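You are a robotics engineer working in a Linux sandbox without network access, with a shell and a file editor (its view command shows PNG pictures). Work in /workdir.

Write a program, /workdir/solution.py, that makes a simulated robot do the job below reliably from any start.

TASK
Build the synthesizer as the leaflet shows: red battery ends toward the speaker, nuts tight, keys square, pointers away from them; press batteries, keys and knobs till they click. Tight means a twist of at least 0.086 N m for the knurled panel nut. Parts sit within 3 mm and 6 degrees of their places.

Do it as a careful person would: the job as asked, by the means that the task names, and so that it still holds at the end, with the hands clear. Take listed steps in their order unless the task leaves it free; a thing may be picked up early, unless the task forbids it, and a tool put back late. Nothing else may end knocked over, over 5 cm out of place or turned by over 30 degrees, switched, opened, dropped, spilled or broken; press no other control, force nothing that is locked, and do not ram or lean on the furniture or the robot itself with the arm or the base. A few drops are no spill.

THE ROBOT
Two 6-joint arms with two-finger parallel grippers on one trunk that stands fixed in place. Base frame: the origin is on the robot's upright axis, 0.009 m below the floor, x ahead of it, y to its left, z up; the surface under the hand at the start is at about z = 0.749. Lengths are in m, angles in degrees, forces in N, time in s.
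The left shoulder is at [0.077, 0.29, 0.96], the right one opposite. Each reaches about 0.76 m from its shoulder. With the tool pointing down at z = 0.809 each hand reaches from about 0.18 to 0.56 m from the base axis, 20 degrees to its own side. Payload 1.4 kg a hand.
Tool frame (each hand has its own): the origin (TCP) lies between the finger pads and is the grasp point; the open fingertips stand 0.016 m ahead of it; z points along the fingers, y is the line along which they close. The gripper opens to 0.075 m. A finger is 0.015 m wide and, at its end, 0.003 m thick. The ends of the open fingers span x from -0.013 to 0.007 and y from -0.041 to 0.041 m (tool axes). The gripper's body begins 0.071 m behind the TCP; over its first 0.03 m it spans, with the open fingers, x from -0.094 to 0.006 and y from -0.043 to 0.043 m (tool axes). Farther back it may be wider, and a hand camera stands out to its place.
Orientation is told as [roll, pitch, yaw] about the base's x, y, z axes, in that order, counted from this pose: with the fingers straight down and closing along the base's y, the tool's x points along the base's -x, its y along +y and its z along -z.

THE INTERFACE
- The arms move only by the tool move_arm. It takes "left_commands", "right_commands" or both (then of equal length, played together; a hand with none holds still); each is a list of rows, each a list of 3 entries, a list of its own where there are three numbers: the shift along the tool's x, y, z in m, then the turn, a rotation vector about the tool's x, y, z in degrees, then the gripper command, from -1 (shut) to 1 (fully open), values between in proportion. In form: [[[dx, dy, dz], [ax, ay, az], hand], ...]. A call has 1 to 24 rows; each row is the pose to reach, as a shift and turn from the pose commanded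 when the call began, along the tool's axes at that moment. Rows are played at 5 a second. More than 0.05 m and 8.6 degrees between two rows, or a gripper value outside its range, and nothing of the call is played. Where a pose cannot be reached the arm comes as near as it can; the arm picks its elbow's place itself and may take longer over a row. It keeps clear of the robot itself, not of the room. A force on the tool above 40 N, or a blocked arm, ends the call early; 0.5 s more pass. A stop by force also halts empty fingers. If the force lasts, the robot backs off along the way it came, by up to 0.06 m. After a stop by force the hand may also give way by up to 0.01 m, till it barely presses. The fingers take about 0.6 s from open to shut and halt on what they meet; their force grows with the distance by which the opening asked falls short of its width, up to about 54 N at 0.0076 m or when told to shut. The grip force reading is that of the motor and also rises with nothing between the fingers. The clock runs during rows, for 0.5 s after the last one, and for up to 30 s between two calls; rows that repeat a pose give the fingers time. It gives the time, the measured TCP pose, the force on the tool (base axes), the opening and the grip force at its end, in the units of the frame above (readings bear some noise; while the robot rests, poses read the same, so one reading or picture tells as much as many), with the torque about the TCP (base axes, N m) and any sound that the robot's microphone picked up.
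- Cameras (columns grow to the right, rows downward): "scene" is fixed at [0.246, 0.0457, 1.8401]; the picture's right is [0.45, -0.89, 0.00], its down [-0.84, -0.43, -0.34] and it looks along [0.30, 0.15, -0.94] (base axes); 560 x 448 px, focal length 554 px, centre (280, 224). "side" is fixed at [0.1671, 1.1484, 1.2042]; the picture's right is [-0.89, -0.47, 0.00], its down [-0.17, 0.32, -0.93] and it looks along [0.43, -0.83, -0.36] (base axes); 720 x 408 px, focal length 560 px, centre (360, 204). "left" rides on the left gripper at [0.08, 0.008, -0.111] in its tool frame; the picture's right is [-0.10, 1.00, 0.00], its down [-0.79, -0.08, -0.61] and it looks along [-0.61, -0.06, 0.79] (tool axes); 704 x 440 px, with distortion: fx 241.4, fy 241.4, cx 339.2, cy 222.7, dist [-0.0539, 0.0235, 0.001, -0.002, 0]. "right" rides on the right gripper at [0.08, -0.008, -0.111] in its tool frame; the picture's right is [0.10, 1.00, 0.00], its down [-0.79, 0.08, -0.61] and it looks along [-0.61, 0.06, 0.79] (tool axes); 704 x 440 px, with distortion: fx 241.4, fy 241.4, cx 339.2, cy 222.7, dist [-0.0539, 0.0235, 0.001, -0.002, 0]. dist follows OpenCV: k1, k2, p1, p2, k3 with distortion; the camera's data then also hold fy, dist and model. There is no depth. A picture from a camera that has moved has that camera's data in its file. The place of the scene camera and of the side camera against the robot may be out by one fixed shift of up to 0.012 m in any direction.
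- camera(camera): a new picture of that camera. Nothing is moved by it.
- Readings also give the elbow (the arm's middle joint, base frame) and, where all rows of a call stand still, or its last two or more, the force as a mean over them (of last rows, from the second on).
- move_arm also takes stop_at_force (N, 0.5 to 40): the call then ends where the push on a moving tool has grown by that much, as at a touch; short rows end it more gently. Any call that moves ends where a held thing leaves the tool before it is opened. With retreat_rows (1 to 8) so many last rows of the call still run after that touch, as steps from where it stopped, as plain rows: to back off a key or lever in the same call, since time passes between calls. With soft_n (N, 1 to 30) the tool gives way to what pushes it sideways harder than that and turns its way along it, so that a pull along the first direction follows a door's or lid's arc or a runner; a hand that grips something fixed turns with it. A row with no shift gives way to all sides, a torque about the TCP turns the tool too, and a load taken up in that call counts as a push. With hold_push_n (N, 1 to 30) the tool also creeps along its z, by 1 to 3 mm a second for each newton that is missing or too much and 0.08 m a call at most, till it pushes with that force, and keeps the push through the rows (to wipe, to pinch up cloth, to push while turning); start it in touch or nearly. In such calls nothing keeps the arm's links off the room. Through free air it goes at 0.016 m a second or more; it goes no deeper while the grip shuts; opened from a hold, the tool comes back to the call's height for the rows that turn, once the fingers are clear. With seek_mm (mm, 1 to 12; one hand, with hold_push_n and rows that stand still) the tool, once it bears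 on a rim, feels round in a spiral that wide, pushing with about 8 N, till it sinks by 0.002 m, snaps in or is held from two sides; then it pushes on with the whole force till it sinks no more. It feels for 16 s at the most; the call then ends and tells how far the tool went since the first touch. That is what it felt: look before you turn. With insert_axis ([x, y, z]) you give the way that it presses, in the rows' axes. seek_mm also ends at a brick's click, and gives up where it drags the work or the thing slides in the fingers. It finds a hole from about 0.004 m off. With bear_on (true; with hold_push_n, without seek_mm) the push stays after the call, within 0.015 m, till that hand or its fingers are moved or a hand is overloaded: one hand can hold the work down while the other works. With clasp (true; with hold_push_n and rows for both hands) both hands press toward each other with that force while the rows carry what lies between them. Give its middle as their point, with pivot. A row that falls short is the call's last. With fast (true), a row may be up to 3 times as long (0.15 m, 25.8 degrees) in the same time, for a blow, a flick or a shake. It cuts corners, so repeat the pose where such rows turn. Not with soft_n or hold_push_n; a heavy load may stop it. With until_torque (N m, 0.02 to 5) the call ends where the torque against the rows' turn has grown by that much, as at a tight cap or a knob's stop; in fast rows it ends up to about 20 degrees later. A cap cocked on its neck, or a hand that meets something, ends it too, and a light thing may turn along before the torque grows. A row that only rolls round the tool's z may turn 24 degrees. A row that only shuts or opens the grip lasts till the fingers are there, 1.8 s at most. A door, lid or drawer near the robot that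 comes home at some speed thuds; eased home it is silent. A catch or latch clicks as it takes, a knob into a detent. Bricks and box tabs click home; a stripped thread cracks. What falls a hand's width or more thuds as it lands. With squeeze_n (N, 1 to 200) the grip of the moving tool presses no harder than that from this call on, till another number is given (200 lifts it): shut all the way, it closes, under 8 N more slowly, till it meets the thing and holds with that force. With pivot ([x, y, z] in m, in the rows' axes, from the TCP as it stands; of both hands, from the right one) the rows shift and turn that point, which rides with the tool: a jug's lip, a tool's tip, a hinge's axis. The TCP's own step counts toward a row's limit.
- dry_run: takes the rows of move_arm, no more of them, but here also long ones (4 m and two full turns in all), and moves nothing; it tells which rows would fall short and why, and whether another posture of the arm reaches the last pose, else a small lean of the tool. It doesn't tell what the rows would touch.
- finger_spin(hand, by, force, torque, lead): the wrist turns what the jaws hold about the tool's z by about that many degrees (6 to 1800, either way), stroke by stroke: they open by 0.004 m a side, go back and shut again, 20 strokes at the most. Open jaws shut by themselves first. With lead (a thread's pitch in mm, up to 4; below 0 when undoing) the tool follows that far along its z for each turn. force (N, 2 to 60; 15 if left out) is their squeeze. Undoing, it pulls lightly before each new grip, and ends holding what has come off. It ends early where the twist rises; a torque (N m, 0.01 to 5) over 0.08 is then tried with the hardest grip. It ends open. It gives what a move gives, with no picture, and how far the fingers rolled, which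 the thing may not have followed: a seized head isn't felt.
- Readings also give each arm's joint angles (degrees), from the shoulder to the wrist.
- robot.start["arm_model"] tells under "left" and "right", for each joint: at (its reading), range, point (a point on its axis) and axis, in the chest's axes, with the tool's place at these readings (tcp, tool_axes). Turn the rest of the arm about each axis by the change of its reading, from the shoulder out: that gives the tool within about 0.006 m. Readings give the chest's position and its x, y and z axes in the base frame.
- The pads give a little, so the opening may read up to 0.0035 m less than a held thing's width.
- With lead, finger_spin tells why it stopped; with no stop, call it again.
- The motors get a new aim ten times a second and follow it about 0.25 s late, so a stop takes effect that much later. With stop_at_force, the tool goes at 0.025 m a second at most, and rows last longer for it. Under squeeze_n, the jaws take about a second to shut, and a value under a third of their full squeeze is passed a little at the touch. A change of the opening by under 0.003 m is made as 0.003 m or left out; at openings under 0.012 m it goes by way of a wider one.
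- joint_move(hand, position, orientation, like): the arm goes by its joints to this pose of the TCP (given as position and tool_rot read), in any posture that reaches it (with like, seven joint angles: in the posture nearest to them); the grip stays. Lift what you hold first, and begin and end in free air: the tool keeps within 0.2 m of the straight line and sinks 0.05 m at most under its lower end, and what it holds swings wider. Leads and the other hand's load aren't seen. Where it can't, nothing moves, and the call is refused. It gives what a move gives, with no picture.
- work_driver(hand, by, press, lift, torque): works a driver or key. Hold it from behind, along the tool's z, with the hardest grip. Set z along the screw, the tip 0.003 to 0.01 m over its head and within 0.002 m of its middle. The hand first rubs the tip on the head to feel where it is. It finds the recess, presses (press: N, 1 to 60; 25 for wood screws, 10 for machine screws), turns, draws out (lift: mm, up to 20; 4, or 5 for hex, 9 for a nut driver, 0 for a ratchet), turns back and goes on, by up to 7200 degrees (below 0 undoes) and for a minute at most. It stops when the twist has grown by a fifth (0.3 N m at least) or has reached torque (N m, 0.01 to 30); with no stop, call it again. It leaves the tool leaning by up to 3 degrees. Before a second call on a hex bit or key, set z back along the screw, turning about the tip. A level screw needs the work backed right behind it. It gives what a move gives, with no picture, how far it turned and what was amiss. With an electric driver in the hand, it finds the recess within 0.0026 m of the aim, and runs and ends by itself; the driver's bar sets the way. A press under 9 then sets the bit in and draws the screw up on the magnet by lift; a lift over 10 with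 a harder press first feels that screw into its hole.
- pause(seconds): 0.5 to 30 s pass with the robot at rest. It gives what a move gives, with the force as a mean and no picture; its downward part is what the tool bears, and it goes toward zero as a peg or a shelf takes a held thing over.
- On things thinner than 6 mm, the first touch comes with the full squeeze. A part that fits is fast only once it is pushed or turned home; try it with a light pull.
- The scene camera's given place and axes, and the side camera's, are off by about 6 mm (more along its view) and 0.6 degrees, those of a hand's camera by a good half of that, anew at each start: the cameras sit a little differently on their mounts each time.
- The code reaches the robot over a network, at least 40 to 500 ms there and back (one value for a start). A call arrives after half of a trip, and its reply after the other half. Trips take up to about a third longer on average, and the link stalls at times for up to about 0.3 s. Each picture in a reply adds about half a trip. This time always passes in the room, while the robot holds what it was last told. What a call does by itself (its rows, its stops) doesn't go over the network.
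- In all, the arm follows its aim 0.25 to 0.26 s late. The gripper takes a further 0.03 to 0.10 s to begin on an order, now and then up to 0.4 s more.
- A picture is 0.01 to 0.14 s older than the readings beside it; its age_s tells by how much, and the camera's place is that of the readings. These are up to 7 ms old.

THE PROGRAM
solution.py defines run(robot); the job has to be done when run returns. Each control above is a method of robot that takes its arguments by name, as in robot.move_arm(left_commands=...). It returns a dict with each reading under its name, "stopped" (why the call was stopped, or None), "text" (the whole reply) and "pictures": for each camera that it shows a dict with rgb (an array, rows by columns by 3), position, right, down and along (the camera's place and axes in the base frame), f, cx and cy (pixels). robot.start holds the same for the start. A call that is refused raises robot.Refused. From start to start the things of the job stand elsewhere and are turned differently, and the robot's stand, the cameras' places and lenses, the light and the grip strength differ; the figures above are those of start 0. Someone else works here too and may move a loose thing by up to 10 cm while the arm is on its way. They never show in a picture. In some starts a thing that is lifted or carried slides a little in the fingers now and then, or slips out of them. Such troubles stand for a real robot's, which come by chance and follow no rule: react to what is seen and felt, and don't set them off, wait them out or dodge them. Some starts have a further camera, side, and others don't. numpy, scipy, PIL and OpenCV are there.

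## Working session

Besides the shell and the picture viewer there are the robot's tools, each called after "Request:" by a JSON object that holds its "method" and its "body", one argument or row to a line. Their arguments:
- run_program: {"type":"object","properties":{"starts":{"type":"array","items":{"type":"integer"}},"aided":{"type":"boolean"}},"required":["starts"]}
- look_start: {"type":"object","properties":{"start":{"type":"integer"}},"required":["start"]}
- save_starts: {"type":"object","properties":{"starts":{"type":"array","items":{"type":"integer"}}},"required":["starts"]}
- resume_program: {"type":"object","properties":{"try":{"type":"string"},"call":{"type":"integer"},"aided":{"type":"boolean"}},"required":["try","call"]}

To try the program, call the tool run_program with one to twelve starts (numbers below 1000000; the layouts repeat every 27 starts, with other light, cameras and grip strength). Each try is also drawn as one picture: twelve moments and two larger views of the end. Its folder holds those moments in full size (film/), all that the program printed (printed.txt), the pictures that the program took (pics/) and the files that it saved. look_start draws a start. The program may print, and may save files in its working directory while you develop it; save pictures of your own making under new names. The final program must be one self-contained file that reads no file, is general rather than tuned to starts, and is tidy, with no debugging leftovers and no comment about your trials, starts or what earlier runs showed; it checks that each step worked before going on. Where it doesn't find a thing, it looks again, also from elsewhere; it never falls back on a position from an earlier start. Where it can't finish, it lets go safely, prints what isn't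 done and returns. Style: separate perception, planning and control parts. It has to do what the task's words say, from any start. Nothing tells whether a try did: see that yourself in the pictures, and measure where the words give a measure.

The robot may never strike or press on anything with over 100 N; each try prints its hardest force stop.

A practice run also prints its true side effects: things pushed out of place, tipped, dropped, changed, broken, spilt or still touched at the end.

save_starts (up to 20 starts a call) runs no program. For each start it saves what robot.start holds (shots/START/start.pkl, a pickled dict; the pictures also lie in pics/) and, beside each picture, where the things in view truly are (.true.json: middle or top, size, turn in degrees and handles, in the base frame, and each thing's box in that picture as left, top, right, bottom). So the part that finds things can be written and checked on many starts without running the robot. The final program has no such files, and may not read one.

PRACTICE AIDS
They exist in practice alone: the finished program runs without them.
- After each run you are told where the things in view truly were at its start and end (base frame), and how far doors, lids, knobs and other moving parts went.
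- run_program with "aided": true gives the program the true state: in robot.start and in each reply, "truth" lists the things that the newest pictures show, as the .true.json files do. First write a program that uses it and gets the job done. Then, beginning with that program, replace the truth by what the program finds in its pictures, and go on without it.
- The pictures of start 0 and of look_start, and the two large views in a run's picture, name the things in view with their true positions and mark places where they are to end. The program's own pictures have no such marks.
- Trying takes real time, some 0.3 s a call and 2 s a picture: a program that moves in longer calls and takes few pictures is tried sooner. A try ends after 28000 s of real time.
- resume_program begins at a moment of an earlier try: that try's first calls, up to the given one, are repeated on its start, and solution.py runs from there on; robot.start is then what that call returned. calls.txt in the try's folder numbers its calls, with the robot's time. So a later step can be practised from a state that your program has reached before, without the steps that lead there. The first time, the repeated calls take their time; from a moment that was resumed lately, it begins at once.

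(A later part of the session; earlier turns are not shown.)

```bash
cd /workdir && cat parts/h_job.py | sed -n 330,600p
```

```text
        arm, plinth, lookout = self.lookout.arms[move.side], self.scene.plinth, self.lookout
        seat, clear = inv(plinth.pose) @ move.goal, CLEAR_OF_SEAT[part.kind]

        def tool(ahead, above):
            place = plinth.pose @ shift(z=above) @ seat @ inv(part.local)
            return shift(*ahead * unit(place[:2, X])) @ place

        def height():
            return (inv(plinth.pose) @ part.pose - seat)[Z, 3]

        arm.hover(self.planner.beside(move.side, tool(0, 0), clear + 25) if part.kind in RESTS else tool(0, 0), clear + 25)
        if not lookout.see_stack(lookout.shoot(arm), SHOVED):
            raise Displaced("the plinth isn't where it was")
        for offset in (0, -1.4, 1.4, -3, 3):
            self.check_grip(arm)
            for _ in range(3):
                aimed = tool(offset, clear)
                arm.settle(aimed)
                shot = lookout.shoot(arm)
                if not self.see_load(arm, shot) and part.kind in RESTS:
                    raise Setback(f"the {part.name} hangs askew")
                if not lookout.see_stack(shot) and part.kind not in RESTS:
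                    raise Displaced("the plinth isn't under the hand")
                if apart(aimed @ part.local, tool(offset, clear) @ part.local, max(part.shape.radius, 25)) < 1:
                    break
            arm.snapped = False
            arm.ease(tool(offset, -3), 2)
            rim = height()
            for radii in ((0.5, 3), (3, 4.5), (4.5, 6)) if SUNK_IN[part.kind] < rim else ():
                arm.rub(tool(offset, rim), *radii)
                if height() < rim - 2:
                    arm.ease(tool(offset, -3), 2)
                    break
            if part.kind in CLICKING and height() < SUNK_IN[part.kind] + 1:
                arm.press((10, 17, 24))
            if arm.snapped or height() < SUNK_IN[part.kind]:
                self.let_go(arm, plinth, move.grasp.opening - 4)
                return arm.snapped
            arm.lift(clear + 3)
        raise Setback(f"the {part.name} doesn't go onto its seat")

    def push_home(self, part):
        """Presses a part that sits on its seat with the shut fingertips; tells whether it snapped."""
        move = self.planner.fingertips_on(part)
        arm, top = self.lookout.use(move.side), inv(self.scene.plinth.pose) @ move.goal @ move.grasp.grips
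        arm.opening = 0
        arm.hover(move.goal @ move.grasp.grips, 25)
        if not self.lookout.see_stack(self.lookout.shoot(arm)):
            raise Displaced("the plinth isn't where it was")
        arm.settle(shift(z=7) @ self.scene.plinth.pose @ top, 1)
        arm.snapped = False
        arm.ease(shift(z=-4) @ self.scene.plinth.pose @ top, 2)
        arm.press((12, 20, 27, 33, 37))
        arm.lift(HOVER)
        return arm.snapped

    def tighten(self, nut, seat):
        """Turns a nut down stroke by stroke till it resists, then gives it a firm last twist."""
        plinth, lookout = self.scene.plinth, self.lookout
        side = min(SHOULDERS, key=lambda side: norm(nut.pose[:3, 3] - SHOULDERS[side]))
        arm, rise = lookout.use(side), np.clip(nut.local[Z, 3] - seat[Z, 3], 0, NUT_TRAVEL)

        def tool(angle, height):
            place = shift(*carry(plinth.pose @ seat, [0, 0, rise + 11.5 + height])[0])
            return place @ turn(Z, heading(place[:3, 3] - SHOULDERS[side]) + angle) @ FINGERS_DOWN

        def sweep(start, end, step, height):
            angles = np.linspace(start, end, 2 + int(abs(end - start) / step))
            return np.array([arm.joints_for(tool(angle, height)) for angle in angles])

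        arm.opening = 30
        arm.hover(tool(STROKE, 0), 22)
        for _ in range(24):
            if not lookout.see_stack(lookout.shoot(arm)):
                raise Displaced("the plinth isn't where it was")
            arm.settle(tool(STROKE, 0), 1.2)
            if abs(arm.grip(30) - 15.5) > 2.5:
                raise Setback("the nut isn't between the fingers")
            resisted = arm.wind(sweep(STROKE, -STROKE, 7.9, -5))
            angle = wrapped(heading(arm.model.pose[:3, X]) - heading(tool(0, 0)[:3, X]))
            tight = resisted and angle > STROKE - 35 and arm.wrench(arm.joints_for(tool(angle, -10)), NUT_TWIST)
            arm.open_to(30)
            if tight:
                arm.lift(HOVER)
                return True
            rise = max(rise - NUT_PITCH * (STROKE - angle) / 360, 0)
            arm.play(list(sweep(angle, STROKE, 12, 0)), fast=True)
        raise Setback("the nut doesn't get tight")

    def recover(self):
        """After a setback: puts a held part back where it lay, and brings the hand clear."""
        arm = self.lookout.arms[self.lookout.active or "left"]
        for last_chance in (False, False, True):
            try:
                if arm.load and not last_chance:
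                    arm.play([arm.aim] * 4)
                if arm.load and arm.snapped:
                    self.let_go(arm, self.scene.plinth, self.taken_from.grasp.opening - 4)
                elif arm.load and (last_chance or not self.holds(arm)):
                    arm.load.put(self.scene.table, flat_under(arm.load.pose) @ shift(z=10 * (arm.load.kind != "plinth")), NUDGED)
                    arm.open_to(min(arm.model.opening + 10, 75))
                    arm.lift(20)
                elif arm.load:
                    self.lay(arm.load, self.planner.set_aside(arm.load, self.taken_from))
                else:
                    arm.open_to(max(arm.opening, min(arm.model.opening + 8, 75) * (arm.opening == 0)))
                    arm.lift(20)
                return
            except Setback:
                continue


# =============================================================================
# The job 3: the leaflet's steps
# =============================================================================

def sits(kind, miss, proud, turned=6):
    """Whether a part that is off its seat by this pose stands on it, at most that much too high and turned."""
    askew = abs(wrapped(heading(miss[:3, X]), {"speaker": 1, "nut": 1, "key": 90}.get(kind, 360)))
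    tilt = abs(np.degrees(miss[Z, X])) if kind == "battery" else lean(miss)
    aside, steepest = (3, 3) if kind in RESTS else (5.5, 14) if kind in ON_STEMS else (4, 8)
    return norm(miss[:2, 3]) < aside and -5 < miss[Z, 3] < proud and askew < turned and tilt < steepest


class Assembly:
    ATTEMPTS = 15

    def __init__(self, robot):
        self.scene = scene = Scene(robot.start)
        self.planner = Planner(scene)
        self.lookout = Lookout(robot, scene, self.planner)
        self.hands = Hands(scene, self.planner, self.lookout)
        self.to_do, self.clicked = list(scene.parts[1:]), []
        self.drags = 0

    def build(self):
        self.lookout.spread_arms()
        self.bring_plinth(25)
        done = []
        for seat in SEATS:
            alike = [part for part in self.to_do if part.name == self.to_do[0].name]
            leftmost = max(alike, key=lambda part: part.pose[Y, 3] if part.parent else -np.inf)
            self.install(leftmost, seat)
            done.append((leftmost, seat))
        for part, seat in self.amiss(done):
            if part in self.clicked:
                print(f"The {part.name} has clicked home, but doesn't show square on its seat.")
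            else:
                self.to_do.append(part)
                self.install(part, seat, part.kind == "nut")

    def amiss(self, done):
        """A last look over the work, and a closer one in doubt; gives the parts on the panel that don't show on their seats."""
        on_panel = [(part, seat) for part, seat in done if part.kind in ON_STEMS]
        doubtful = self.unseated(on_panel, carry(self.scene.plinth.pose, [[-60, 0, 60], [60, 0, 60]]), 25, (-40, 40))
        return [(part, seat) for part, seat in doubtful if self.unseated([(part, seat)], [part.pose[:3, 3]], 36, (-52, 0, 52))]

    def unseated(self, pairs, targets, slant, swings):
        """Looks at the targets; gives those of the pairs of part and seat that don't show together."""
        lookout, wrong = self.lookout, []
        views = lookout.views([shot for target in targets for shot in lookout.circle(target, slant, swings)])
        for part, seat in pairs:
            score, place, _ = lookout.finder.confirm(part, views, part.pose)
            proud = 5 if part in self.clicked else 3
            if score < Finder.LEAST or not sits(part.kind, inv(self.scene.plinth.pose @ seat) @ place, proud):
                wrong.append((part, seat))
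        self.scene.catch_up()
        return wrong

    def bring_plinth(self, near_enough):
        """Finds the plinth and, as long as its clips lie open to the hand, stands it where both hands can work on it."""
        plinth, shunned = self.scene.plinth, []
        for attempt in range(self.ATTEMPTS):
            try:
                self.lookout.inspect(plinth)
                if self.scene.speaker.parent is plinth:
                    return
                if lean(plinth.pose) > 3:
                    self.planner.obstructed.append(carry(plinth.pose, 0.7 * plinth.shape.points))
                places = self.planner.work_places()
                if lean(plinth.pose) < 3 and apart(places, plinth.pose, STUDS[1]).min() < near_enough + 10 * attempt:
                    return
                move = self.planner.next_move(plinth, places, shunned)
                shunned.append(plinth.pose @ move.grasp.grips)
                self.hands.pick(plinth, move)
                shunned.pop()
                self.hands.lay(plinth, move)
            except Setback:
                self.hands.recover()
        raise Lost("the plinth can't be brought within reach")

    def install(self, part, seat, fast=False):
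        """Brings a part onto its seat, by way of free places where need be, and makes it fast."""
        plinth, shunned, in_view, efforts = self.scene.plinth, [], False, 0

        def seated(proud=SUNK_IN[part.kind] + 1.5):
            # A click can't be undone, so a part should stand squarer than it must before it is pressed.
            return sits(part.kind, inv(plinth.pose @ seat) @ part.pose, proud, min(3 + attempt / 4, 6))

        for attempt in range(self.ATTEMPTS):
            move = None
            try:
                if not in_view:
                    self.lookout.inspect(part, seat)
                if seated():
                    if fast and efforts > 1 or seated(2.5) and (fast or efforts > 2 or part.kind not in (*CLICKING, "nut")):
                        break
                    part.put(plinth, inv(plinth.pose) @ part.pose, doubt(0.5, 0.5))
                    fast = self.hands.tighten(part, seat) if part.kind == "nut" else self.hands.push_home(part)
                    part.local[:3, 3], efforts = seat[:3, 3], efforts + 1
                else:
                    move, fast = self.plan(part, seat, shunned), False
                    tried = part.pose @ move.grasp.grips
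                    if move.grasp.width == 0:
                        self.hands.drag(part, move)
                    else:
                        self.hands.pick(part, move)
                        fast = self.hands.fit(part, move) if move.final else self.hands.lay(part, move)
                if fast and part.kind in CLICKING:
                    self.clicked.append(part)
                    break
                in_view = part.parent is plinth and (fast or move) and self.glance(part) and seated()
            except (Setback, LinAlgError) as setback:
                self.hands.recover()
                in_view = False
                if isinstance(setback, Displaced):
                    self.bring_plinth(60)
                elif move:
                    shunned.append(tried)
                    self.lookout.finder.mistaken.append(tried[:3, 3])
        else:
            raise Lost(f"the {part.name} can't be brought home")
        self.to_do.remove(part.put(plinth, seat, doubt(0.3, 0.15)))

    def plan(self, part, seat, shunned):
        goals = combine(self.scene.plinth.pose, seat, SYMMETRIES.get(part.kind, np.eye(4)))
        move = self.planner.next_move(part, goals, shunned)
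        if part is self.scene.panel and move.cost > 8 + 2 * self.drags:
            drag = self.planner.drag(part, goals, 9 if self.drags < 2 else 20)
            if drag.cost < move.cost - 1:
                move, self.drags = drag, self.drags + 1
        if not np.isfinite(move.cost):
            raise Setback(f"the {part.name} is out of reach")
        return move

    def glance(self, part):
        """One look, from where the hand is, at a part that it has just left on the plinth."""
        shot = self.lookout.shoot(self.lookout.arms[self.lookout.active])
        part.loosen(doubt(1, 1.5))
        if not self.lookout.see_stack(shot) or not self.scene.track(shot, part, 0.45, 0.25):
            return False
        views = [self.scene.recall(shot)]
        return part.kind != "battery" or apart(self.lookout.finder.oriented(part, views, part.pose), part.pose, 0) < 1


def run(robot):
    assembly = Assembly(robot)
    try:
        assembly.build()
    except (Lost, Setback, ValueError) as reason:
        print(f"Stopped: {reason}. Not done:", ", ".join(part.name for part in assembly.to_do))
        assembly.hands.recover()
    try:
        assembly.lookout.use(None)
    except Setback as reason:
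        print("The hand could not be parked:", reason)
```

```bash
cd /workdir && cat parts/e_find.py
```

```text
# =============================================================================
# Perception 3: finding things whose place is not known
# =============================================================================

SEARCHED = np.array([[140, -540], [880, 880]])
ON_FLOOR = ((3, 3, 0.4), (0.3, 0.3, 12))
PROPPED = ((3, 3, 3), (10, 10, 12))
AROUND = 9 * np.array([[0, 0, 1], [1, 0, 1], [-1, 0, 1], [0, 1, 1], [0, -1, 1]])
ROUGHLY_PLACED = doubt((12, 12, 0), (0, 0, 3))
RESTS = {"board": (14, doubt((10, 10, 7), (7, 5, 3))), "panel": (14, doubt((10, 10, 7), (6, 2, 3)))}

# How a kind stands out from above: weights of log red, green and blue, length, width, height.
Look = namedtuple("Look", "tint length width height")
DARK = (-0.33, -0.33, -0.33)
LOOKS = {
    "tray": [Look((-1, 0, 0.3), 264, 250, 8)],
    "plinth": [Look((0, -0.6, -0.4), 262, 82, 14)],
    "board": [Look((-1, 1, 0), 252, 58, 20)],
    "panel": [Look(DARK, 252, 60, 20)],
    "speaker": [Look(DARK, 33, 33, 22)],
    "battery": [Look((-1, 1, 0), 38, 15, 12)],
    "red knob": [Look((1, -1, 0), 20, 20, 12)],
    "yellow knob": [Look((0.3, 0.7, -1), 20, 20, 12)],
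    "green knob": [Look((-0.7, 1, -0.3), 20, 20, 12)],
    "blue knob": [Look((-0.7, -0.3, 1), 20, 20, 12)],
    "key": [Look((-0.3, 0, 1.3), 20, 20, 14)],
    "nut": [Look(DARK, 6, 6, 21), Look(DARK, 6, 6, 13), Look((-2, 0, 2), 16, 16, 10), Look(DARK, 16, 16, 12),
            Look((0, 0, 1), 16, 16, 16)]}


def slopes_from_above(views, tint, height, cell):
    """The direction in which a tint grows sharply, on a level grid, averaged over views; and the grid's corner."""
    eyes = np.array([camera[:2, 3] for _, camera in views])
    low, high = np.maximum(eyes.min(0) - 430, SEARCHED[0]), np.minimum(eyes.max(0) + 430, SEARCHED[1])
    x, y = np.meshgrid(*(np.arange(a + 1.5 * cell, b, 4 * cell) for a, b in zip(low, high)), indexing="ij")
    total, count = 0, 0.05
    for picture, camera in views:
        points = carry(inv(camera), np.dstack([x, y, np.full(x.shape, height)]))
        weight = cv2.erode(picture.shows(points) * ((camera[Z, 3] - height) / norm(points, axis=2)) ** 4,
                           cv2.getStructuringElement(cv2.MORPH_CROSS, (3, 3)))
        weight, pixels = (cv2.resize(a.astype(np.float32), None, fx=4, fy=4) for a in (weight, picture.project(points)))
        value = cv2.GaussianBlur(picture.sample(pixels, picture.log_blur(1.0) @ np.float32(tint)), (0, 0), 0.8)
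        along_x, along_y = np.gradient(value)
        total = total + np.array([along_x, along_y]) * (weight / (cv2.magnitude(along_x, along_y) + 0.05))
        count = count + weight
    return total / count, low


def candidates(views, look, table, most):
    """The places on the table that stand out with this look on all four sides, as (merit, pose), best first."""
    cell = 4 if look.length > 100 else 1.5
    slopes, corner = slopes_from_above(views, look.tint, table[Z, 3] + look.height, cell)
    rows, columns = slopes.shape[1:]
    half = np.array([look.length, look.width]) / 2 / cell
    border = int(norm(half)) + 2
    slopes = np.pad(slopes, ((0, 0), (border, border), (border, border)))
    best, best_yaw = np.zeros((2, rows, columns), np.float32)
    for yaw in [0] if look.length == look.width else range(-90, 90, 3 if look.length > 100 else 15):
        sides = []
        for quarter in range(4):
            out, along = turn(Z, yaw + 90 * quarter)[:2, :2].T.astype(np.float32)
            inward = cv2.dilate(-out[X] * slopes[X] - out[Y] * slopes[Y], np.ones((3, 3) if half[0] > 3 else (1, 1)))
            marks = np.linspace(-0.85, 0.85, 7) if look.length > 100 else np.linspace(-0.4, 0.4, 3)
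            offsets = np.rint(border + out * half[quarter % 2] + np.outer(marks, along) * half[1 - quarter % 2])
            sides.append(sum(inward[i:i + rows, j:j + columns] for i, j in offsets.astype(int)) / len(marks))
        merit = np.sqrt(np.sqrt(np.prod(np.maximum(sides, 0.02), 0)))
        best_yaw[merit > best] = yaw
        best = np.maximum(best, merit)
    peaks = np.argwhere((best >= cv2.dilate(best, np.ones((13, 13)))) & (best > 0.08))
    peaks = sorted(map(tuple, peaks), key=lambda peak: -best[peak])[:most]
    return [(best[peak], table @ shift(*corner + np.multiply(peak, cell)) @ turn(Z, best_yaw[peak])) for peak in peaks]


def clearness(view, points):
    """Grows with the share of the points that a view shows, and with their nearness."""
    points = carry(inv(view.camera), points)
    return (view.picture.shows(points) / np.sqrt(norm(points, axis=1))).mean()


def nearest_views(views, point, count=3):
    """The nearest of the views that show a point with its surroundings."""
    views = [view for view in views if view.picture.shows(carry(inv(view.camera), point + AROUND)).all()]
    return sorted(views, key=lambda view: norm(view.camera[:3, 3] - point))[:count]


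def resting_ways(kind):
    """The ways in which a small part may rest: orientation, deviations, and how much less likely it is."""
    headings, halves = turn(Z, np.arange(0, 360, 45)), turn(Z, np.arange(0, 180, 30))
    upright = turn(Z, [0, 30, 60] if kind == "key" else [0])
    if kind == "battery":
        ways = [(combine(turn(Z, [0, 180]), shift(6)), PROPPED, 0)]
    elif kind == "speaker":
        ways = [(upright, ON_FLOOR, 0), (upright, PROPPED, 0.03), (combine(headings, turn(Y, 45)), PROPPED, 0.03),
                (combine(headings, turn(Y, 90)), ON_FLOOR, 0.1), (combine(turn(Y, 180)), ON_FLOOR, 0.15)]
    else:
        lying = combine(headings if kind == "nut" else halves, turn(Y, 90))
        ways = [(upright, ON_FLOOR, 0), (lying, ON_FLOOR, 0.04 * (kind != "key")),
                (combine(headings, turn(Y, 35), turn(Z, [0, 45] if kind == "key" else 0)), PROPPED, 0.06)]
        ways += [(combine(turn(Y, 180)), ON_FLOOR, 0.1), (combine(headings, turn(Y, 52)), ON_FLOOR, 0.11)] * (kind == "nut")
    return [(rest, deviations, handicap) for rests, deviations, handicap in ways for rest in rests]


def unmarked(part):
    """A part's shape, less a knob's pointer."""
    return Shape(part.shape.solids[:1]) if part.kind == "knob" else part.shape


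Sighting = namedtuple("Sighting", "score place spread")


class Finder:
    """Tries shapes at the candidate places and keeps what fits the pictures best."""
    FAINT, LEAST, SURE = 0.24, 0.33, 0.45

    def __init__(self, scene):
        self.scene = scene
        self.mistaken, self.possible = [], {}

    def long_thing(self, body, shots, rise=0):
        """Finds a tray, the plinth, the board or the panel, even before the arms' errors are known."""
        scene = self.scene
        body.parent = None
        views = [scene.recall(shot) for shot in shots]
        groups = [[index] for index in range(len(shots))]
        groups += [[index for index, shot in enumerate(shots) if shot.side == side] for side in SHOULDERS]
        height, spread = RESTS.get(body.kind, (0, ROUGHLY_PLACED))
        rivals = [tray.pose[:3, 3] for tray in scene.trays if tray.parent and body.kind == "tray"]
        trials = []
        for group in filter(None, groups):
            found = candidates([views[index] for index in group], LOOKS[body.kind][0], shift(z=rise) @ scene.table.pose, 4)
            for merit, place in found:
                marks = carry(place @ shift(z=height), body.shape.centres)
                nearest = sorted(group, key=lambda index: -clearness(views[index], marks))[:3]
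                trials += [(merit, shots[index], inv(scene.table.pose) @ place) for index in nearest
                           if all(norm(place[:3, 3] - rival) > 200 for rival in rivals)]
        best = (0.5, None, None)
        for count, (_, shot, place) in enumerate(sorted(trials, key=lambda trial: -trial[0])):
            if count >= 8 and best[0] > 0.66:
                break
            scene.recall(shot)
            for local in combine(place, shift(z=height), turn(Z, [0, 90, -90] if body.kind == "tray" else [0, 180])):
                if body.kind != "tray" or local[X, X] > 0.7:
                    fit = scene.measure(shot, body.put(scene.table, local, spread))
                    best = max(best, (fit.score - 0.6 * max(0.45 - fit.share, 0), shot, local), key=lambda trial: trial[0])
        body.parent = None
        if best[1]:
            scene.recall(best[1])
            scene.track(best[1], body.put(scene.table, best[2], spread))
        return bool(best[1])

    def examine(self, part, shape, views, place, spread):
        """Fits one guess to each of the views in turn."""
        scores, slack = [], doubt(0.8, 0.2)
        for picture, camera in views:
            expected, others = inv(camera) @ place, self.scene.placed(camera, part)
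            fit = locate(picture, shape, others, expected, spread + slack)
            scores.append(fit.score * min(fit.share / 0.5, 1) * min(likeness(picture, shape, fit.view, others) + 0.3, 1))
            if part.kind == "nut":
                ends = fit.view @ turn(X, [0, 180])
                scores[-1] += 0.3 * sum(self.bore([View(picture, np.eye(4))], end, part) for end in ends)
            if np.mean(scores) < 0.15:
                break
            if fit.score > 0.25:
                gain = spread @ inv(np.eye(6) + fit.information @ (spread + slack))
                place = moved(place, gain @ (fit.information @ twist_between(expected, fit.view) + fit.pull))
                spread = spread - gain @ fit.information @ spread
        return Sighting(sum(scores) / max(len(views), 1), place, (spread + spread.T) / 2)

    def identify(self, part, views, spot):
        """How well a small part fits near a spot, resting in the likeliest way."""
        views, shape = nearest_views(views, spot[:3, 3], 4), unmarked(part)
        floors = self.scene.floor(spot[:3, 3] + 1.7 * AROUND, part)
        uneven = np.ptp(floors) > 2
        best = Sighting(0, spot, None)
        for rest, deviations, handicap in resting_ways(part.kind):
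            if deviations is PROPPED and not uneven and part.shape.radius < 15:
                continue
            for floor in (floors.min(), floors.max()) if uneven and deviations is ON_FLOOR else [floors.min()]:
                place = spot @ rest
                place[Z, 3] = floor - carry(rest, shape.points)[:, Z].min()
                trial = self.examine(part, shape, views[:3], place, doubt(*deviations, place))
                sunk = 6 - self.scene.gaps(trial.place[None, :3, 3], 6, part)[0]
                best = max(best, trial._replace(score=trial.score - handicap - 0.1 * sunk), key=lambda sighting: sighting.score)
        return best._replace(place=self.oriented(part, views, best.place))

    def oriented(self, part, views, place):
        """Settles what the outline leaves open: which end is red or has the bore, and where the pointer is."""
        if part.kind == "battery":
            end_for_end = place @ shift(-12.7) @ turn(Z, 180)
            if self.redness(views, end_for_end) > self.redness(views, place) + 0.15:
                place = end_for_end
            return aligned(shift(*place[:3, 3]) @ turn(Z, heading(place[:3, X])), place[:3, X] * [1, 1, 0], place[:3, X])
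        if part.kind in ("key", "knob"):
            views, likely = [self.centred(view, part, place) for view in views], 0.3 * UP + 0.03 * part.pose[:3, Z]
            facing = [abs(unit((inv(place) @ view.camera)[:3, 3])[Z]) for view in views]
            end_on = [view for view, each in zip(views, facing) if each > max(facing) - 0.15]
            place = max(place, place @ turn(X, 180), key=lambda end: (
                likely @ end[:3, Z] - self.bore(end_on, end, part)
                + (part.kind == "knob") * self.stripe(end_on, end, part).max(initial=0)))
        if part.kind == "knob":
            place = place @ turn(Z, 5 * self.stripe(views, place, part).argmax())
            place = self.examine(part, part.shape, views, place, doubt(0.3, (0.3, 0.3, 6))).place
        return place

    def centred(self, view, part, place):
        """The view with its camera set right by the outline of a part at that place."""
        fit = locate(view.picture, unmarked(part), self.scene.placed(view.camera, part), inv(view.camera) @ place, doubt(1, 1))
        return view._replace(camera=place @ inv(fit.view)) if fit.score > FAINTLY_SEEN else view

    @staticmethod
    def redness(views, place):
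        """How red the front end of a battery at this place shows."""
        ends = [(picture, carry(inv(camera) @ place, [[15, 0, 2], [18, 0, 2], [21, 0, 2]])) for picture, camera in views]
        colours = [picture.sample(picture.project(end)[None])[0] * picture.shows(end)[:, None] for picture, end in ends]
        return sum(np.log((red + 25) / (green + 25)).mean() for red, green, _ in map(np.transpose, colours)) / max(len(views), 1)

    @staticmethod
    def circles(views, place, radii, height):
        """For each view of a part's top face: how squarely it is seen, and its colours along circles."""
        points = np.multiply.outer(radii, turn(Z, np.arange(0, 360, 5))[:, :3, Y]) + height * UP
        for picture, camera in views:
            facing = unit(carry(inv(place), camera[:3, 3])[0] - height * UP)[Z]
            if facing > 0.2:
                yield (facing - 0.2) / 0.75, picture.sample(picture.project(carry(inv(camera) @ place, points)))

    def bore(self, views, end, part):
        """Above zero if the middle of this end of a part is dark, below zero if it is plain."""
        radii, gain, heights = {"nut": ((1.4, 4.3), 1, [0]), "knob": ((2.1, 5.6), 2, [0]),
                                "key": ((1.6, 5.6), 3, [-1.1, 0, 1.1, 2.2])}[part.kind]
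        return max(sum(weight * np.clip(gain * np.diff(np.log(np.median(colours.max(2), axis=1) + 10))[0] - 0.3, -0.3, 0.6)
                       for weight, colours in self.circles(views, end, radii, height))
                   for height in part.shape.points[:, Z].max() + heights)

    def stripe(self, views, end, knob):
        """For each direction on this end of a knob: above zero if it shows the pointer."""
        channel, sign = int(knob.name == "red knob"), -1 if knob.name == "yellow knob" else 1
        rings = [(weight, sign * np.log(colours[..., channel] + 20).mean(0))
                 for weight, colours in self.circles(views, end, (3.5, 5, 6.5), 8.1)]
        return sum((weight * (ring - np.median(ring) - 0.3) for weight, ring in rings), np.zeros(72))

    def sightings(self, part, views, count, near, rise):
        """Tries a small part at the spots that look most like it, lying that high above the table."""
        scene, level, spots, found = self.scene, shift(z=rise) @ self.scene.table.pose, [], []
        for look in LOOKS[part.name]:
            spots += candidates(views, look, level, 100)
            spots += [(merit - 0.15, spot) for view in views for merit, spot in candidates([view], look, level, 20)]
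        if near is not None:
            spots.append((0.6, shift(*near[:2], rise) @ scene.table.pose))
        if not spots:
            return found
        centres = np.array([spot[:3, 3] for _, spot in spots])
        heights = np.max([scene.floor(centres + offset) for offset in AROUND], 0) - centres[:, Z]
        far_out = scene.beyond_trays(centres)
        merits = np.array([merit for merit, _ in spots]) - 0.3 * (abs(heights) > TRAY_HEIGHT + 2) - 0.25 * far_out
        merits[scene.occupied(centres, 10)] = 0
        if near is not None:
            merits -= np.minimum(norm((centres - near)[:, :2], axis=1) / 600, 0.2)
        merits -= 0.12 * np.minimum(sum(norm((centres - wrong)[:, :2], axis=1) < 12 for wrong in self.mistaken), 2)
        while len(found) < count + (14 if near is None else 8) and merits.max() > 0.15:
            best = merits.argmax()
            sighting = self.identify(part, views, spots[best][1])
            credit = 0.4 * (merits[best] - 0.55) - 0.15 * far_out[best]
            found.append(sighting._replace(score=sighting.score + credit))
            merits[norm(centres - centres[best], axis=1) < (9 if sighting.score > self.SURE else 5)] = 0
            if len(found) > count + len(LOOKS[part.name]) and sum(each.score > self.SURE for each in found) >= count:
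                break
        return found

    def confirm(self, part, views, guess):
        """How well a part fits where it is expected; that counts for more than a fit elsewhere."""
        views = nearest_views(views, guess[:3, 3])
        score, place, spread = self.examine(part, part.shape, views, guess, doubt(1.5, (3, 3, 6), guess))
        return Sighting(1.2 * score, self.oriented(part, views, place) if part.kind in ("knob", "battery") else place, spread)

    def neighbours(self, part, views):
        """Brings up to date where the small parts around a part lie."""
        scene = self.scene
        for other in scene.known(part):
            was, gap = other.local, part.shape.distance(carry(inv(part.pose), other.pose[:3, 3]), 50)[0]
            if other.kind not in LONG_KINDS and other.parent is scene.table and gap < 50:
                score, place, _ = self.confirm(other, views, other.pose)
                if score > self.SURE:
                    other.local = inv(scene.table.pose) @ place
                elif nearest_views(views, place[:3, 3]) and not self.small_parts([other], views):
                    other.put(scene.table, was, doubt(*ON_FLOOR, was))

    def small_parts(self, parts, views, guesses=()):
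        """Finds parts that are all alike; guesses are poses at which the first of them is expected."""
        scene, part, missing = self.scene, parts[0], list(parts)
        near = part.pose[:3, 3] if part.parent else None
        for each in parts:
            each.parent = None
        found = self.sightings(part, views, len(parts), near, 0)
        for guess in guesses:
            sighting = self.confirm(part, views, guess)
            found += [sighting] * int(apart(sighting.place, guess, 0) < 5)
        if sum(sighting.score > self.SURE for sighting in found) < len(parts):
            top = scene.layers()[0]
            rise = top.shape.solids[0].points[:, Z].max() + top.local[Z, 3] - 4
            # The bare stems there look much like nuts.
            found += [sighting._replace(score=sighting.score - 0.2 * (part.kind == "nut"))
                      for sighting in self.sightings(part, views, 1, near, rise)]
        found.sort(key=lambda sighting: -sighting.score)
        self.possible[part.name] = [place for score, place, _ in found if score > self.FAINT]
        for score, place, spread in found:
            if missing and score > self.LEAST and not scene.occupied(place[:3, 3], 13):
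                spread = spread + doubt((2, 2, 0.3), (0.3, 0.3, 3), place)
                missing.pop(0).put(scene.table, inv(scene.table.pose) @ place, spread)
        return not missing
```

```bash
cd /workdir && cat parts/f_plan.py
```

```text
# =============================================================================
# Planning: which hand takes a part how, and whether it is set down on the way
# =============================================================================

JOINT_LOW, JOINT_HIGH = np.array([-100, -60, 27, -86, -86, -115]), np.array([100, 112, 160, 86, 86, 115])
# Corners of camera, gripper, fingers and wrist in the tool's frame.
OUTERMOST = np.array([(x, sign * y, z) for sign in (-1, 1) for x, y, z in [
    (92, 8, -116), (73, 16, -100), (-89, 55, -59), (-2, 55, -54), (-80, 32, -95), (2, 32, -95),
    (-55, 45, -32), (-1, 48, -32), (0, 42, -11), (-3, 36, 15), (-60, 20, -160), (-20, 20, -160)]])
# The beam that carries the shoulders, and how wide a berth the hands give it.
BEAM_FRONT, BEAM_BOTTOM, BEAM_TOP, BEAM_BERTH = 150, 794, 849, 25
INWARD_SWING = 67
TABLE_BEFORE_TRAYS = 150
WISHED_STATIONS = np.array([(300, 0), (400, 300), (400, -300)])
# How far off its seat the panel rests on top of the stems instead of sinking over them.
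BETWEEN_HOLES = (-60, -12, 12, 60)
# How far the hand may tilt, camera down and camera up, as it stands a small part on the table.
FLATTEST = (-46, 38)
JAW_PLAY = 12
HOVER = 35

# grips: tool poses in the part's frame; eased: the same, no flatter than the table allows;
# clumsy: the further cost of fitting the part with that grip.
Grasps = namedtuple("Grasps", "grips eased width opening cost clumsy")
Move = namedtuple("Move", "cost side grasp goal final")


def beam_room(tools):
    """How much room the hand has to spare at these tool readings: ahead of the beam, and around it in any direction."""
    x, _, z = np.moveaxis(carry(tools, OUTERMOST), -1, 0)
    around = np.hypot((x - BEAM_FRONT).clip(0), z - z.clip(BEAM_BOTTOM, BEAM_TOP))
    return x.min(-1) - BEAM_FRONT - BEAM_BERTH, around.min(-1) - BEAM_BERTH


def pinches(places, width, cost=0.0, steepest=50, overlap=4.5, play=JAW_PLAY, clumsy=0.0):
    """Grasps that close along the y of each place, from all tilts about that line."""
    tilts = np.arange(-steepest, steepest + 1, 5 if steepest <= 60 else 10)
    grips, eased = (combine(places, turn(Y, angles), FINGERS_DOWN, shift(z=overlap - FINGERTIP))
                    for angles in (tilts, tilts if steepest <= 60 else tilts.clip(*FLATTEST)))
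    toppling = np.interp(abs(tilts - tilts.clip(*FLATTEST)), [22, 32, 42, 52], [0, 2, 4, 8])
    cost = np.add.outer(np.broadcast_to(cost, len(places)), (abs(tilts) - 45).clip(0) / 10 + toppling).ravel()
    width, opening, clumsy = (np.repeat(np.broadcast_to(value, len(places)), len(tilts))
                              for value in (width, min(width + play, 75), clumsy))
    return Grasps(grips, eased, width, opening, cost, clumsy)


@functools.cache
def grasps_for(kind):
    round_about, square, both_ways = (turn(Z, np.arange(0, 360, step)) for step in (15, 90, 180))
    if kind == "plinth":
        families = [pinches(combine(shift(HOLDERS[1] + 17, 0, 26.5), both_ways), 21, steepest=30)]
    elif kind == "battery":
        rolls = np.arange(-30, 31, 10)
        families = [pinches(combine(turn(X, rolls), shift(z=1), both_ways), 14, np.repeat(abs(rolls) / 15, 2)),
                    pinches(combine(shift(z=1), turn(Z, [90, 270])), 50, 3, clumsy=np.inf)]
    elif kind == "board":
        switches = combine(shift([-40, 0, 40], -14, 8.5), square)
        stems = combine(shift(*np.transpose(KEY_PLACES + list(KNOB_PLACES.values())), 19), round_about)
        families = [pinches(switches, 13.4, abs(switches[:, X, 3]) / 30, 55, clumsy=abs(switches[:, X, 3]) / 13),
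                    pinches(stems, 6, 3 + abs(stems[:, X, 3]) / 15, 55, 4, play=16, clumsy=3)]
    elif kind == "panel":
        rolled = [shift(y=29 * np.sign(roll)) @ turn(X, roll) @ shift(y=-29 * np.sign(roll)) for roll in range(-8, 9, 4)]
        places = combine(shift(np.arange(-100, 101, 20), 0, 3), rolled, both_ways)
        flat = pinches(combine(shift(np.arange(-60, 61, 10), 0, 0.5), both_ways), 58, steepest=25, overlap=0)
        slant, off_centre = abs(flat.grips[:, Z, X]), abs(flat.grips[:, X, 3])
        off_floor = shift(z=5.6 * slant) @ flat.grips
        families = [pinches(places, 58, (places[:, X, 3] / 55) ** 2 + lean(places) / 4, 50, overlap=6),
                    flat._replace(grips=off_floor, eased=off_floor, cost=(2 + (off_centre / 40) ** 2) * (1 + 3 * slant))]
    elif kind == "speaker":
        families = [pinches(combine(shift(z=4.5), round_about), 40, steepest=150, overlap=2.5)]
    else:
        families = [pinches(square if kind == "key" else round_about, 17.5, steepest=150, overlap=2.5)]
    return joined(*families)


def grasps_at(part):
    """As a last resort, a small part is also taken from above however it lies, and the pads square it."""
    if part.kind not in ON_STEMS:
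        return grasps_for(part.kind)
    rough = pinches(turn(Z, range(0, 360, 30)), 15, 40, overlap=2.5, play=22, clumsy=np.inf)
    return joined(grasps_for(part.kind), rough._replace(grips=inv(part.pose) @ shift(*part.pose[:3, 3]) @ rough.grips))


def joined(*families):
    return Grasps(*(np.concatenate(field) for field in zip(*families)))


def shortlist(cost):
    """The cheapest few, and a sample of the others that aren't much dearer."""
    order = np.argsort(cost)
    others = order[30:][cost[order[30:]] < cost.min() + 7]
    return np.r_[order[:30], others[::len(others) // 30 + 1]]


def pick_out(grasps, which):
    return Grasps(*(field[which] for field in grasps))


class Planner:
    RELAY_COST, PROPPING_COST = 1.8, 2.5

    def __init__(self, scene):
        self.scene = scene
        self.obstructed = []

    def strain(self, side, tools):
        """How near tool poses bring an arm to its limits; inf where it can't go."""
        joints = self.scene.arms[side].reading_for(tools)
        room = np.nan_to_num(np.minimum(joints - JOINT_LOW, JOINT_HIGH - joints), nan=-1)
        room[..., 0] = np.minimum(room[..., 0], 3 * (INWARD_SWING + joints[..., 0] * np.sign(SHOULDERS[side][Y])))
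        ahead, around = np.nan_to_num(beam_room(joint_frames(side, joints.T)[-1]))
        cost = np.exp(-room.clip(0) / 10).sum(-1) + ((75 - joints[..., 2]).clip(0) / 30) ** 2
        cost += 1.5 * np.exp(-ahead.clip(0) / 15) + (ahead < 0) * (5 + 10 * np.exp(-around / 5))
        return np.where((room.min(-1) > 0) & (around > 0), cost, np.inf)

    def crowding(self, tools, openings, without):
        """How near the open hand comes to things at these poses; inf where more than a fingertip would meet them."""
        points, room = hand_points(openings)
        gap = self.scene.gaps(carry(tools, points).reshape(-1, 3), 14, without).reshape(room.shape) - room
        cost = 0.05 * np.exp(-gap.clip(0) / 2).sum(1) + 10 * (0.3 - gap.min(1)).clip(0)
        return np.where(((gap < 0) & (room > 2)).any(1), np.inf, cost)

    def effort(self, side, places, grips, openings, without, steep):
        """The cost of holding a part with each grip (columns) at each place (rows)."""
        tools = combine(places, grips)
        cost = self.strain(side, tools) + (np.degrees(np.arccos(-tools[:, Z, Z].clip(-1, 1))) / steep) ** 2
        cost[tools[:, Z, Z] > -0.5] = np.inf
        able = np.isfinite(cost)
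        cost[able] += self.crowding(tools[able], np.resize(openings, len(tools))[able], without)
        return cost.reshape(-1, len(grips))

    def free_room(self, without, over_low_things=False):
        """A function that tells how far points lie from the nearest thing, tray rim or edge of the table."""
        cell, corner = 4, SEARCHED[0]

        def cells(points):
            return np.rint((points[..., :2] - corner) / cell).astype(np.int32)

        free = np.zeros(cells(SEARCHED[1])[::-1], np.uint8)
        rims = [carry(tray.pose @ shift(-ahead), tray.shape.solids[0].points)
                for ahead in (0, TABLE_BEFORE_TRAYS) for tray in self.scene.trays if tray.parent]
        cv2.fillConvexPoly(free, cv2.convexHull(cells(np.vstack(rims))), 1)
        for body in self.scene.known(without):
            for solid in body.shape.solids:
                is_floor = body.kind == "tray" and solid.colour != "pine"
                if not over_low_things or body.kind in LONG_KINDS and not is_floor:
                    cv2.drawContours(free, [cv2.convexHull(cells(carry(body.pose, solid.points)))], 0, 0, 1 if is_floor else -1)
        for points in self.obstructed:
            cv2.fillConvexPoly(free, cv2.convexHull(cells(points)), 0)
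        room = cell * cv2.distanceTransform(np.pad(free[1:-1, 1:-1], 1), cv2.DIST_L2, 3).T
        return lambda points: room[tuple(np.moveaxis(cells(points).clip(0, np.subtract(room.shape, 1)), -1, 0))]

    def spots(self, part, yaw, room):
        """Upright poses all over the table for a part with this yaw, and the room that each has around it."""
        x, y = np.mgrid[220:560:12, -420:620:12].reshape(2, -1)
        low, high = part.shape.points.min(0), part.shape.points.max(0)
        places = shift(x, y, self.scene.floor(np.c_[x, y], part) - low[Z]) @ turn(Z, yaw)
        footprint = itertools.product(*(np.linspace(a, b, 2 + int((b - a) / 25)) for a, b in zip(low[:2], high)), [0])
        return places, room(carry(places, list(footprint))).min(1)

    def stations(self, part, over_low_things=False):
        """Free poses to set a part down at, before either arm and between the two."""
        room, result = self.free_room(part, over_low_things), []
        for yaw in range(0, 360, 30):
            places, margin = self.spots(part, yaw, room)
            cost = norm(places[:, :2, 3] - WISHED_STATIONS[:, None], axis=2) + 4 * (45 - margin).clip(0) + 1000 * (margin < 16)
            result += [places[index] for index in np.unique(cost.argmin(1)) if margin[index] >= 16]
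        return np.reshape([self.propped(part, place) for place in result] if over_low_things else result, (-1, 4, 4))

    def propped(self, part, place):
        """A flat part's place, raised onto the highest thing under it."""
        slab = part.shape.solids[0].points
        tops = [carry(body.pose, body.shape.points)[:, Z].max() for body in self.scene.known(part) if body.kind not in LONG_KINDS
                and in_bounds(carry(inv(place), body.pose[:3, 3])[:, :2], slab[:, :2], body.shape.radius)[0]]
        return shift(z=max([*tops, *self.scene.floor(carry(place, slab), part)]) - place[Z, 3]) @ place

    def work_places(self):
        """Poses for the plinth, best first, at which both hands reach its parts and can stand over its studs."""
        plinth = self.scene.plinth
        room, options = self.free_room(plinth), []
        for yaw in range(-135, -44, 15):
            places, margin = self.spots(plinth, yaw, room)
            marks = carry(places, [[STUDS[0], 0, 0], [STUDS[1], 0, 0], [0, 0, 0]])[..., :2]
            left, right = (norm(marks - shoulder[:2], axis=2) for shoulder in SHOULDERS.values())
            cost = (10 * (np.minimum(left, right) - 420).clip(0).sum(1) + 3 * (left[:, 2] - 400).clip(0) + right[:, 2]
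                    + 10 * (290 - marks[..., X]).clip(0).sum(1) + 6 * (45 - margin).clip(0) + 1000 * (margin < 16))
            options.append((cost.min() + 2 * abs(yaw + 90), places[cost.argmin()]))
        options.sort(key=lambda option: option[0])
        return np.array([place for cost, place in options if cost < options[0][0] + 40])

    def next_move(self, part, goals, shunned=()):
        """The cheapest way to bring a part to one of its goals, or else to a station from which that is easier."""
        grasps = grasps_at(part)
        take, seat, moves = {}, {}, []
        steep = 22 if part.shape.radius > 20 else 14
        camera_heights = (grasps.grips @ self.scene.mounts["left"])[:, Z, 3]
        clumsy = grasps.clumsy + ((110 - camera_heights).clip(0) / 20) ** 2
        for side in SHOULDERS:
            take[side] = self.effort(side, part.pose, grasps.grips, grasps.opening, None, 45)[0] + grasps.cost
            for tool in shunned:
                take[side] += 4 * np.exp(-3 * ((part.pose @ grasps.grips - tool)[:, :3, :3] ** 2).sum((1, 2)))
            seat[side] = self.effort(side, shift(z=2) @ goals, grasps.grips, grasps.opening - 4, part, steep) + clumsy
            moves.append(self.cheapest(side, grasps, goals, take[side] + seat[side] + 5 * (lean(part.pose) > 15), True))
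        if min(move.cost for move in moves) > self.RELAY_COST + 1:
            moves += self.relays(part, grasps, take, {side: seat[side].min(0) + grasps.cost for side in SHOULDERS})
        return min(moves, key=lambda move: move.cost)

    def relays(self, part, grasps, take, finish):
        """Each hand's best move to a station, given what each grasp costs now and at the goal."""
        stations, board = self.stations(part), self.scene.board
        if lean(part.pose) > 45:
            stations = stations[self.scene.plinth.shape.distance(carry(inv(self.scene.plinth.pose), stations[:, :3, 3]), 99) > 70]
        if part is self.scene.panel:
            stations = np.vstack([stations, board.pose @ shift(BETWEEN_HOLES, 0, board.shape.points[:, Z].max())])
        level = len(stations)
        if part.kind in RESTS:
            stations = np.vstack([stations, self.stations(part, True)])
        if not len(stations):
            return
        onward = np.full(len(stations), 30.0)
        for side in SHOULDERS:
            best = shortlist(finish[side])
            retake = self.effort(side, stations, grasps.grips[best], grasps.opening[best], part, 45)
            onward = np.minimum(onward, (retake + finish[side][best]).min(1))
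        onward[level:] += self.PROPPING_COST
        for side in SHOULDERS:
            best = shortlist(take[side])
            lay = self.effort(side, stations, grasps.eased[best], grasps.opening[best], part, 60)
            total = take[side][best] + lay + onward[:, None] + self.RELAY_COST
            yield self.cheapest(side, pick_out(grasps, best), stations, total, False)

    def cost_from(self, place, part, goals):
        """What the next move would cost if the part lay at that place."""
        was, part.local = part.local, inv(part.parent.pose) @ place
        cost = self.next_move(part, goals).cost
        part.local = was
        return cost

    def set_aside(self, part, taken):
        """Where a held part goes after a setback: back where it was taken, or a flat one to the handiest free place."""
        if part.kind in RESTS:
            stations = self.stations(part)
            cost = self.effort(taken.side, stations, taken.grasp.grips[None], taken.grasp.opening, part, 60)
            if np.isfinite(cost).any():
                return taken._replace(goal=stations[cost.argmin()])
        return taken

    def drag(self, part, goals, distance):
        """How a corner of the shut fingertips, set into a hole, draws the panel off the plinth's side, or else nearer and round.

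        The cost is mostly that of the move that follows.
        """
        plinth, holes, moves = self.scene.plinth, np.array([(*hole, 3) for hole in [*KEY_PLACES, *KNOB_PLACES.values()]]), []
        hemmed_in = plinth.shape.distance(carry(inv(plinth.pose) @ part.pose, holes * [1.8, 2.1, 0]), 20).min() < 12
        for side, shoulder in SHOULDERS.items():
            if hemmed_in:
                edge = -np.sign((inv(part.pose) @ plinth.pose)[Y, 3])
                step, used = shift(y=15 * edge), abs(holes[:, X]) < 30
            else:
                end, edge = unit(carry(inv(part.pose), shoulder)[0, :2])
                step = shift(distance * end, distance * edge) @ turn(Z, 8.5 * np.tanh(6 * end * edge))
                used = holes[:, X] * np.sign(end) > 50
            swung = part.pose @ np.array([np.eye(4), step, step @ step])
            places = combine(shift(*holes[used].T), turn(Z, range(0, 360, 15)))
            touches = pinches(places, 0, 4 * (places[:, Y, 3] * edge > 0), overlap=0, play=0)
            touches = touches._replace(grips=touches.grips @ shift(5.3 * np.sign(touches.grips[:, Z, X].round(3))))
            cost = self.effort(side, swung[:2], touches.grips, 0, part, 60).sum(0) + touches.cost
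            after = min(self.cost_from(swung[1], part, goals), self.cost_from(swung[2], part, goals) + 1.5, 30)
            moves.append(self.cheapest(side, touches, swung[1:], 0.3 * cost[None] + after, False))
        return min(moves, key=lambda move: move.cost)

    def fingertips_on(self, part):
        """How shut fingertips best stand on the top of a part."""
        top = shift(*part.pose[:2, 3], carry(part.pose, part.shape.solids[0].points)[:, Z].max())[None]
        touches = pinches(turn(Z, range(0, 360, 15)), 0, steepest=20, overlap=-1.5, play=0)
        moves = []
        for side, shoulder in SHOULDERS.items():
            askew = abs(wrapped(heading(-touches.grips[:, :3, X]) - heading(top[0, :3, 3] - shoulder)))
            cost = self.effort(side, top, touches.grips, 0, part, 10) + askew / 60 + norm(top[0, :3, 3] - shoulder) / 200
            moves.append(self.cheapest(side, touches, top, cost, True))
        return min(moves, key=lambda move: move.cost)

    def beside(self, side, tool, height):
        """A tool pose near this one at which a long load, that much higher, doesn't hide the plinth from the camera."""
        across = self.scene.plinth.pose[:3, Y]
        offsets = np.outer([55, 40, -55, -40, 25, -25, 0], across) * (-1 if across @ tool[:3, X] > 0.3 else 1)
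        tools = shift(*offsets.T) @ tool
        return tools[np.argmin(self.strain(side, shift(z=height) @ tools).clip(0, 9) + np.arange(len(tools)) / 2)]

    def vantage(self, side, target, swing, slant):
        """A tool pose from which the camera sees a point well, about that far aside and off the vertical; and its cost."""
        height = max(self.scene.table.pose[Z, 3] + 100, target[Z] + 65)
        above = shift(*target[:2], height) @ turn(Z, heading(target - SHOULDERS[side]))
        x, y = np.mgrid[-240:61:20, -100:101:20].reshape(2, -1)
        tools = combine(above, shift(x, y), turn(Z, range(-80, 81, 20)), turn(Y, range(-40, 9, 8)), FINGERS_DOWN)
        tools = np.vstack([tools, combine(above, shift(x, y), turn(Y, [-30, -15]), turn(Z, [-45, 45]), FINGERS_DOWN)])
        cameras = tools @ self.scene.mounts[side]
        seen = carry(inv(cameras), target)[:, 0]
        wanted = (above @ turn(Z, swing) @ turn(Y, -slant))[:3, Z]
        cost = (self.strain(side, tools) + norm(seen, axis=1) / 100 + 3 * norm(unit(cameras[:, :3, 3] - target) - wanted, axis=1)
                + 2 * norm(unit(seen)[:, :2] - [0, -0.35], axis=1) + 20 * (abs(unit(seen)[:, Y] + 0.36) - 0.16).clip(0))
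        return cost.min(), tools[cost.argmin()]

    @staticmethod
    def cheapest(side, grasps, places, cost, final):
        place, grasp = np.unravel_index(cost.argmin(), cost.shape)
        return Move(cost[place, grasp], side, pick_out(grasps, grasp), places[place], final)
```

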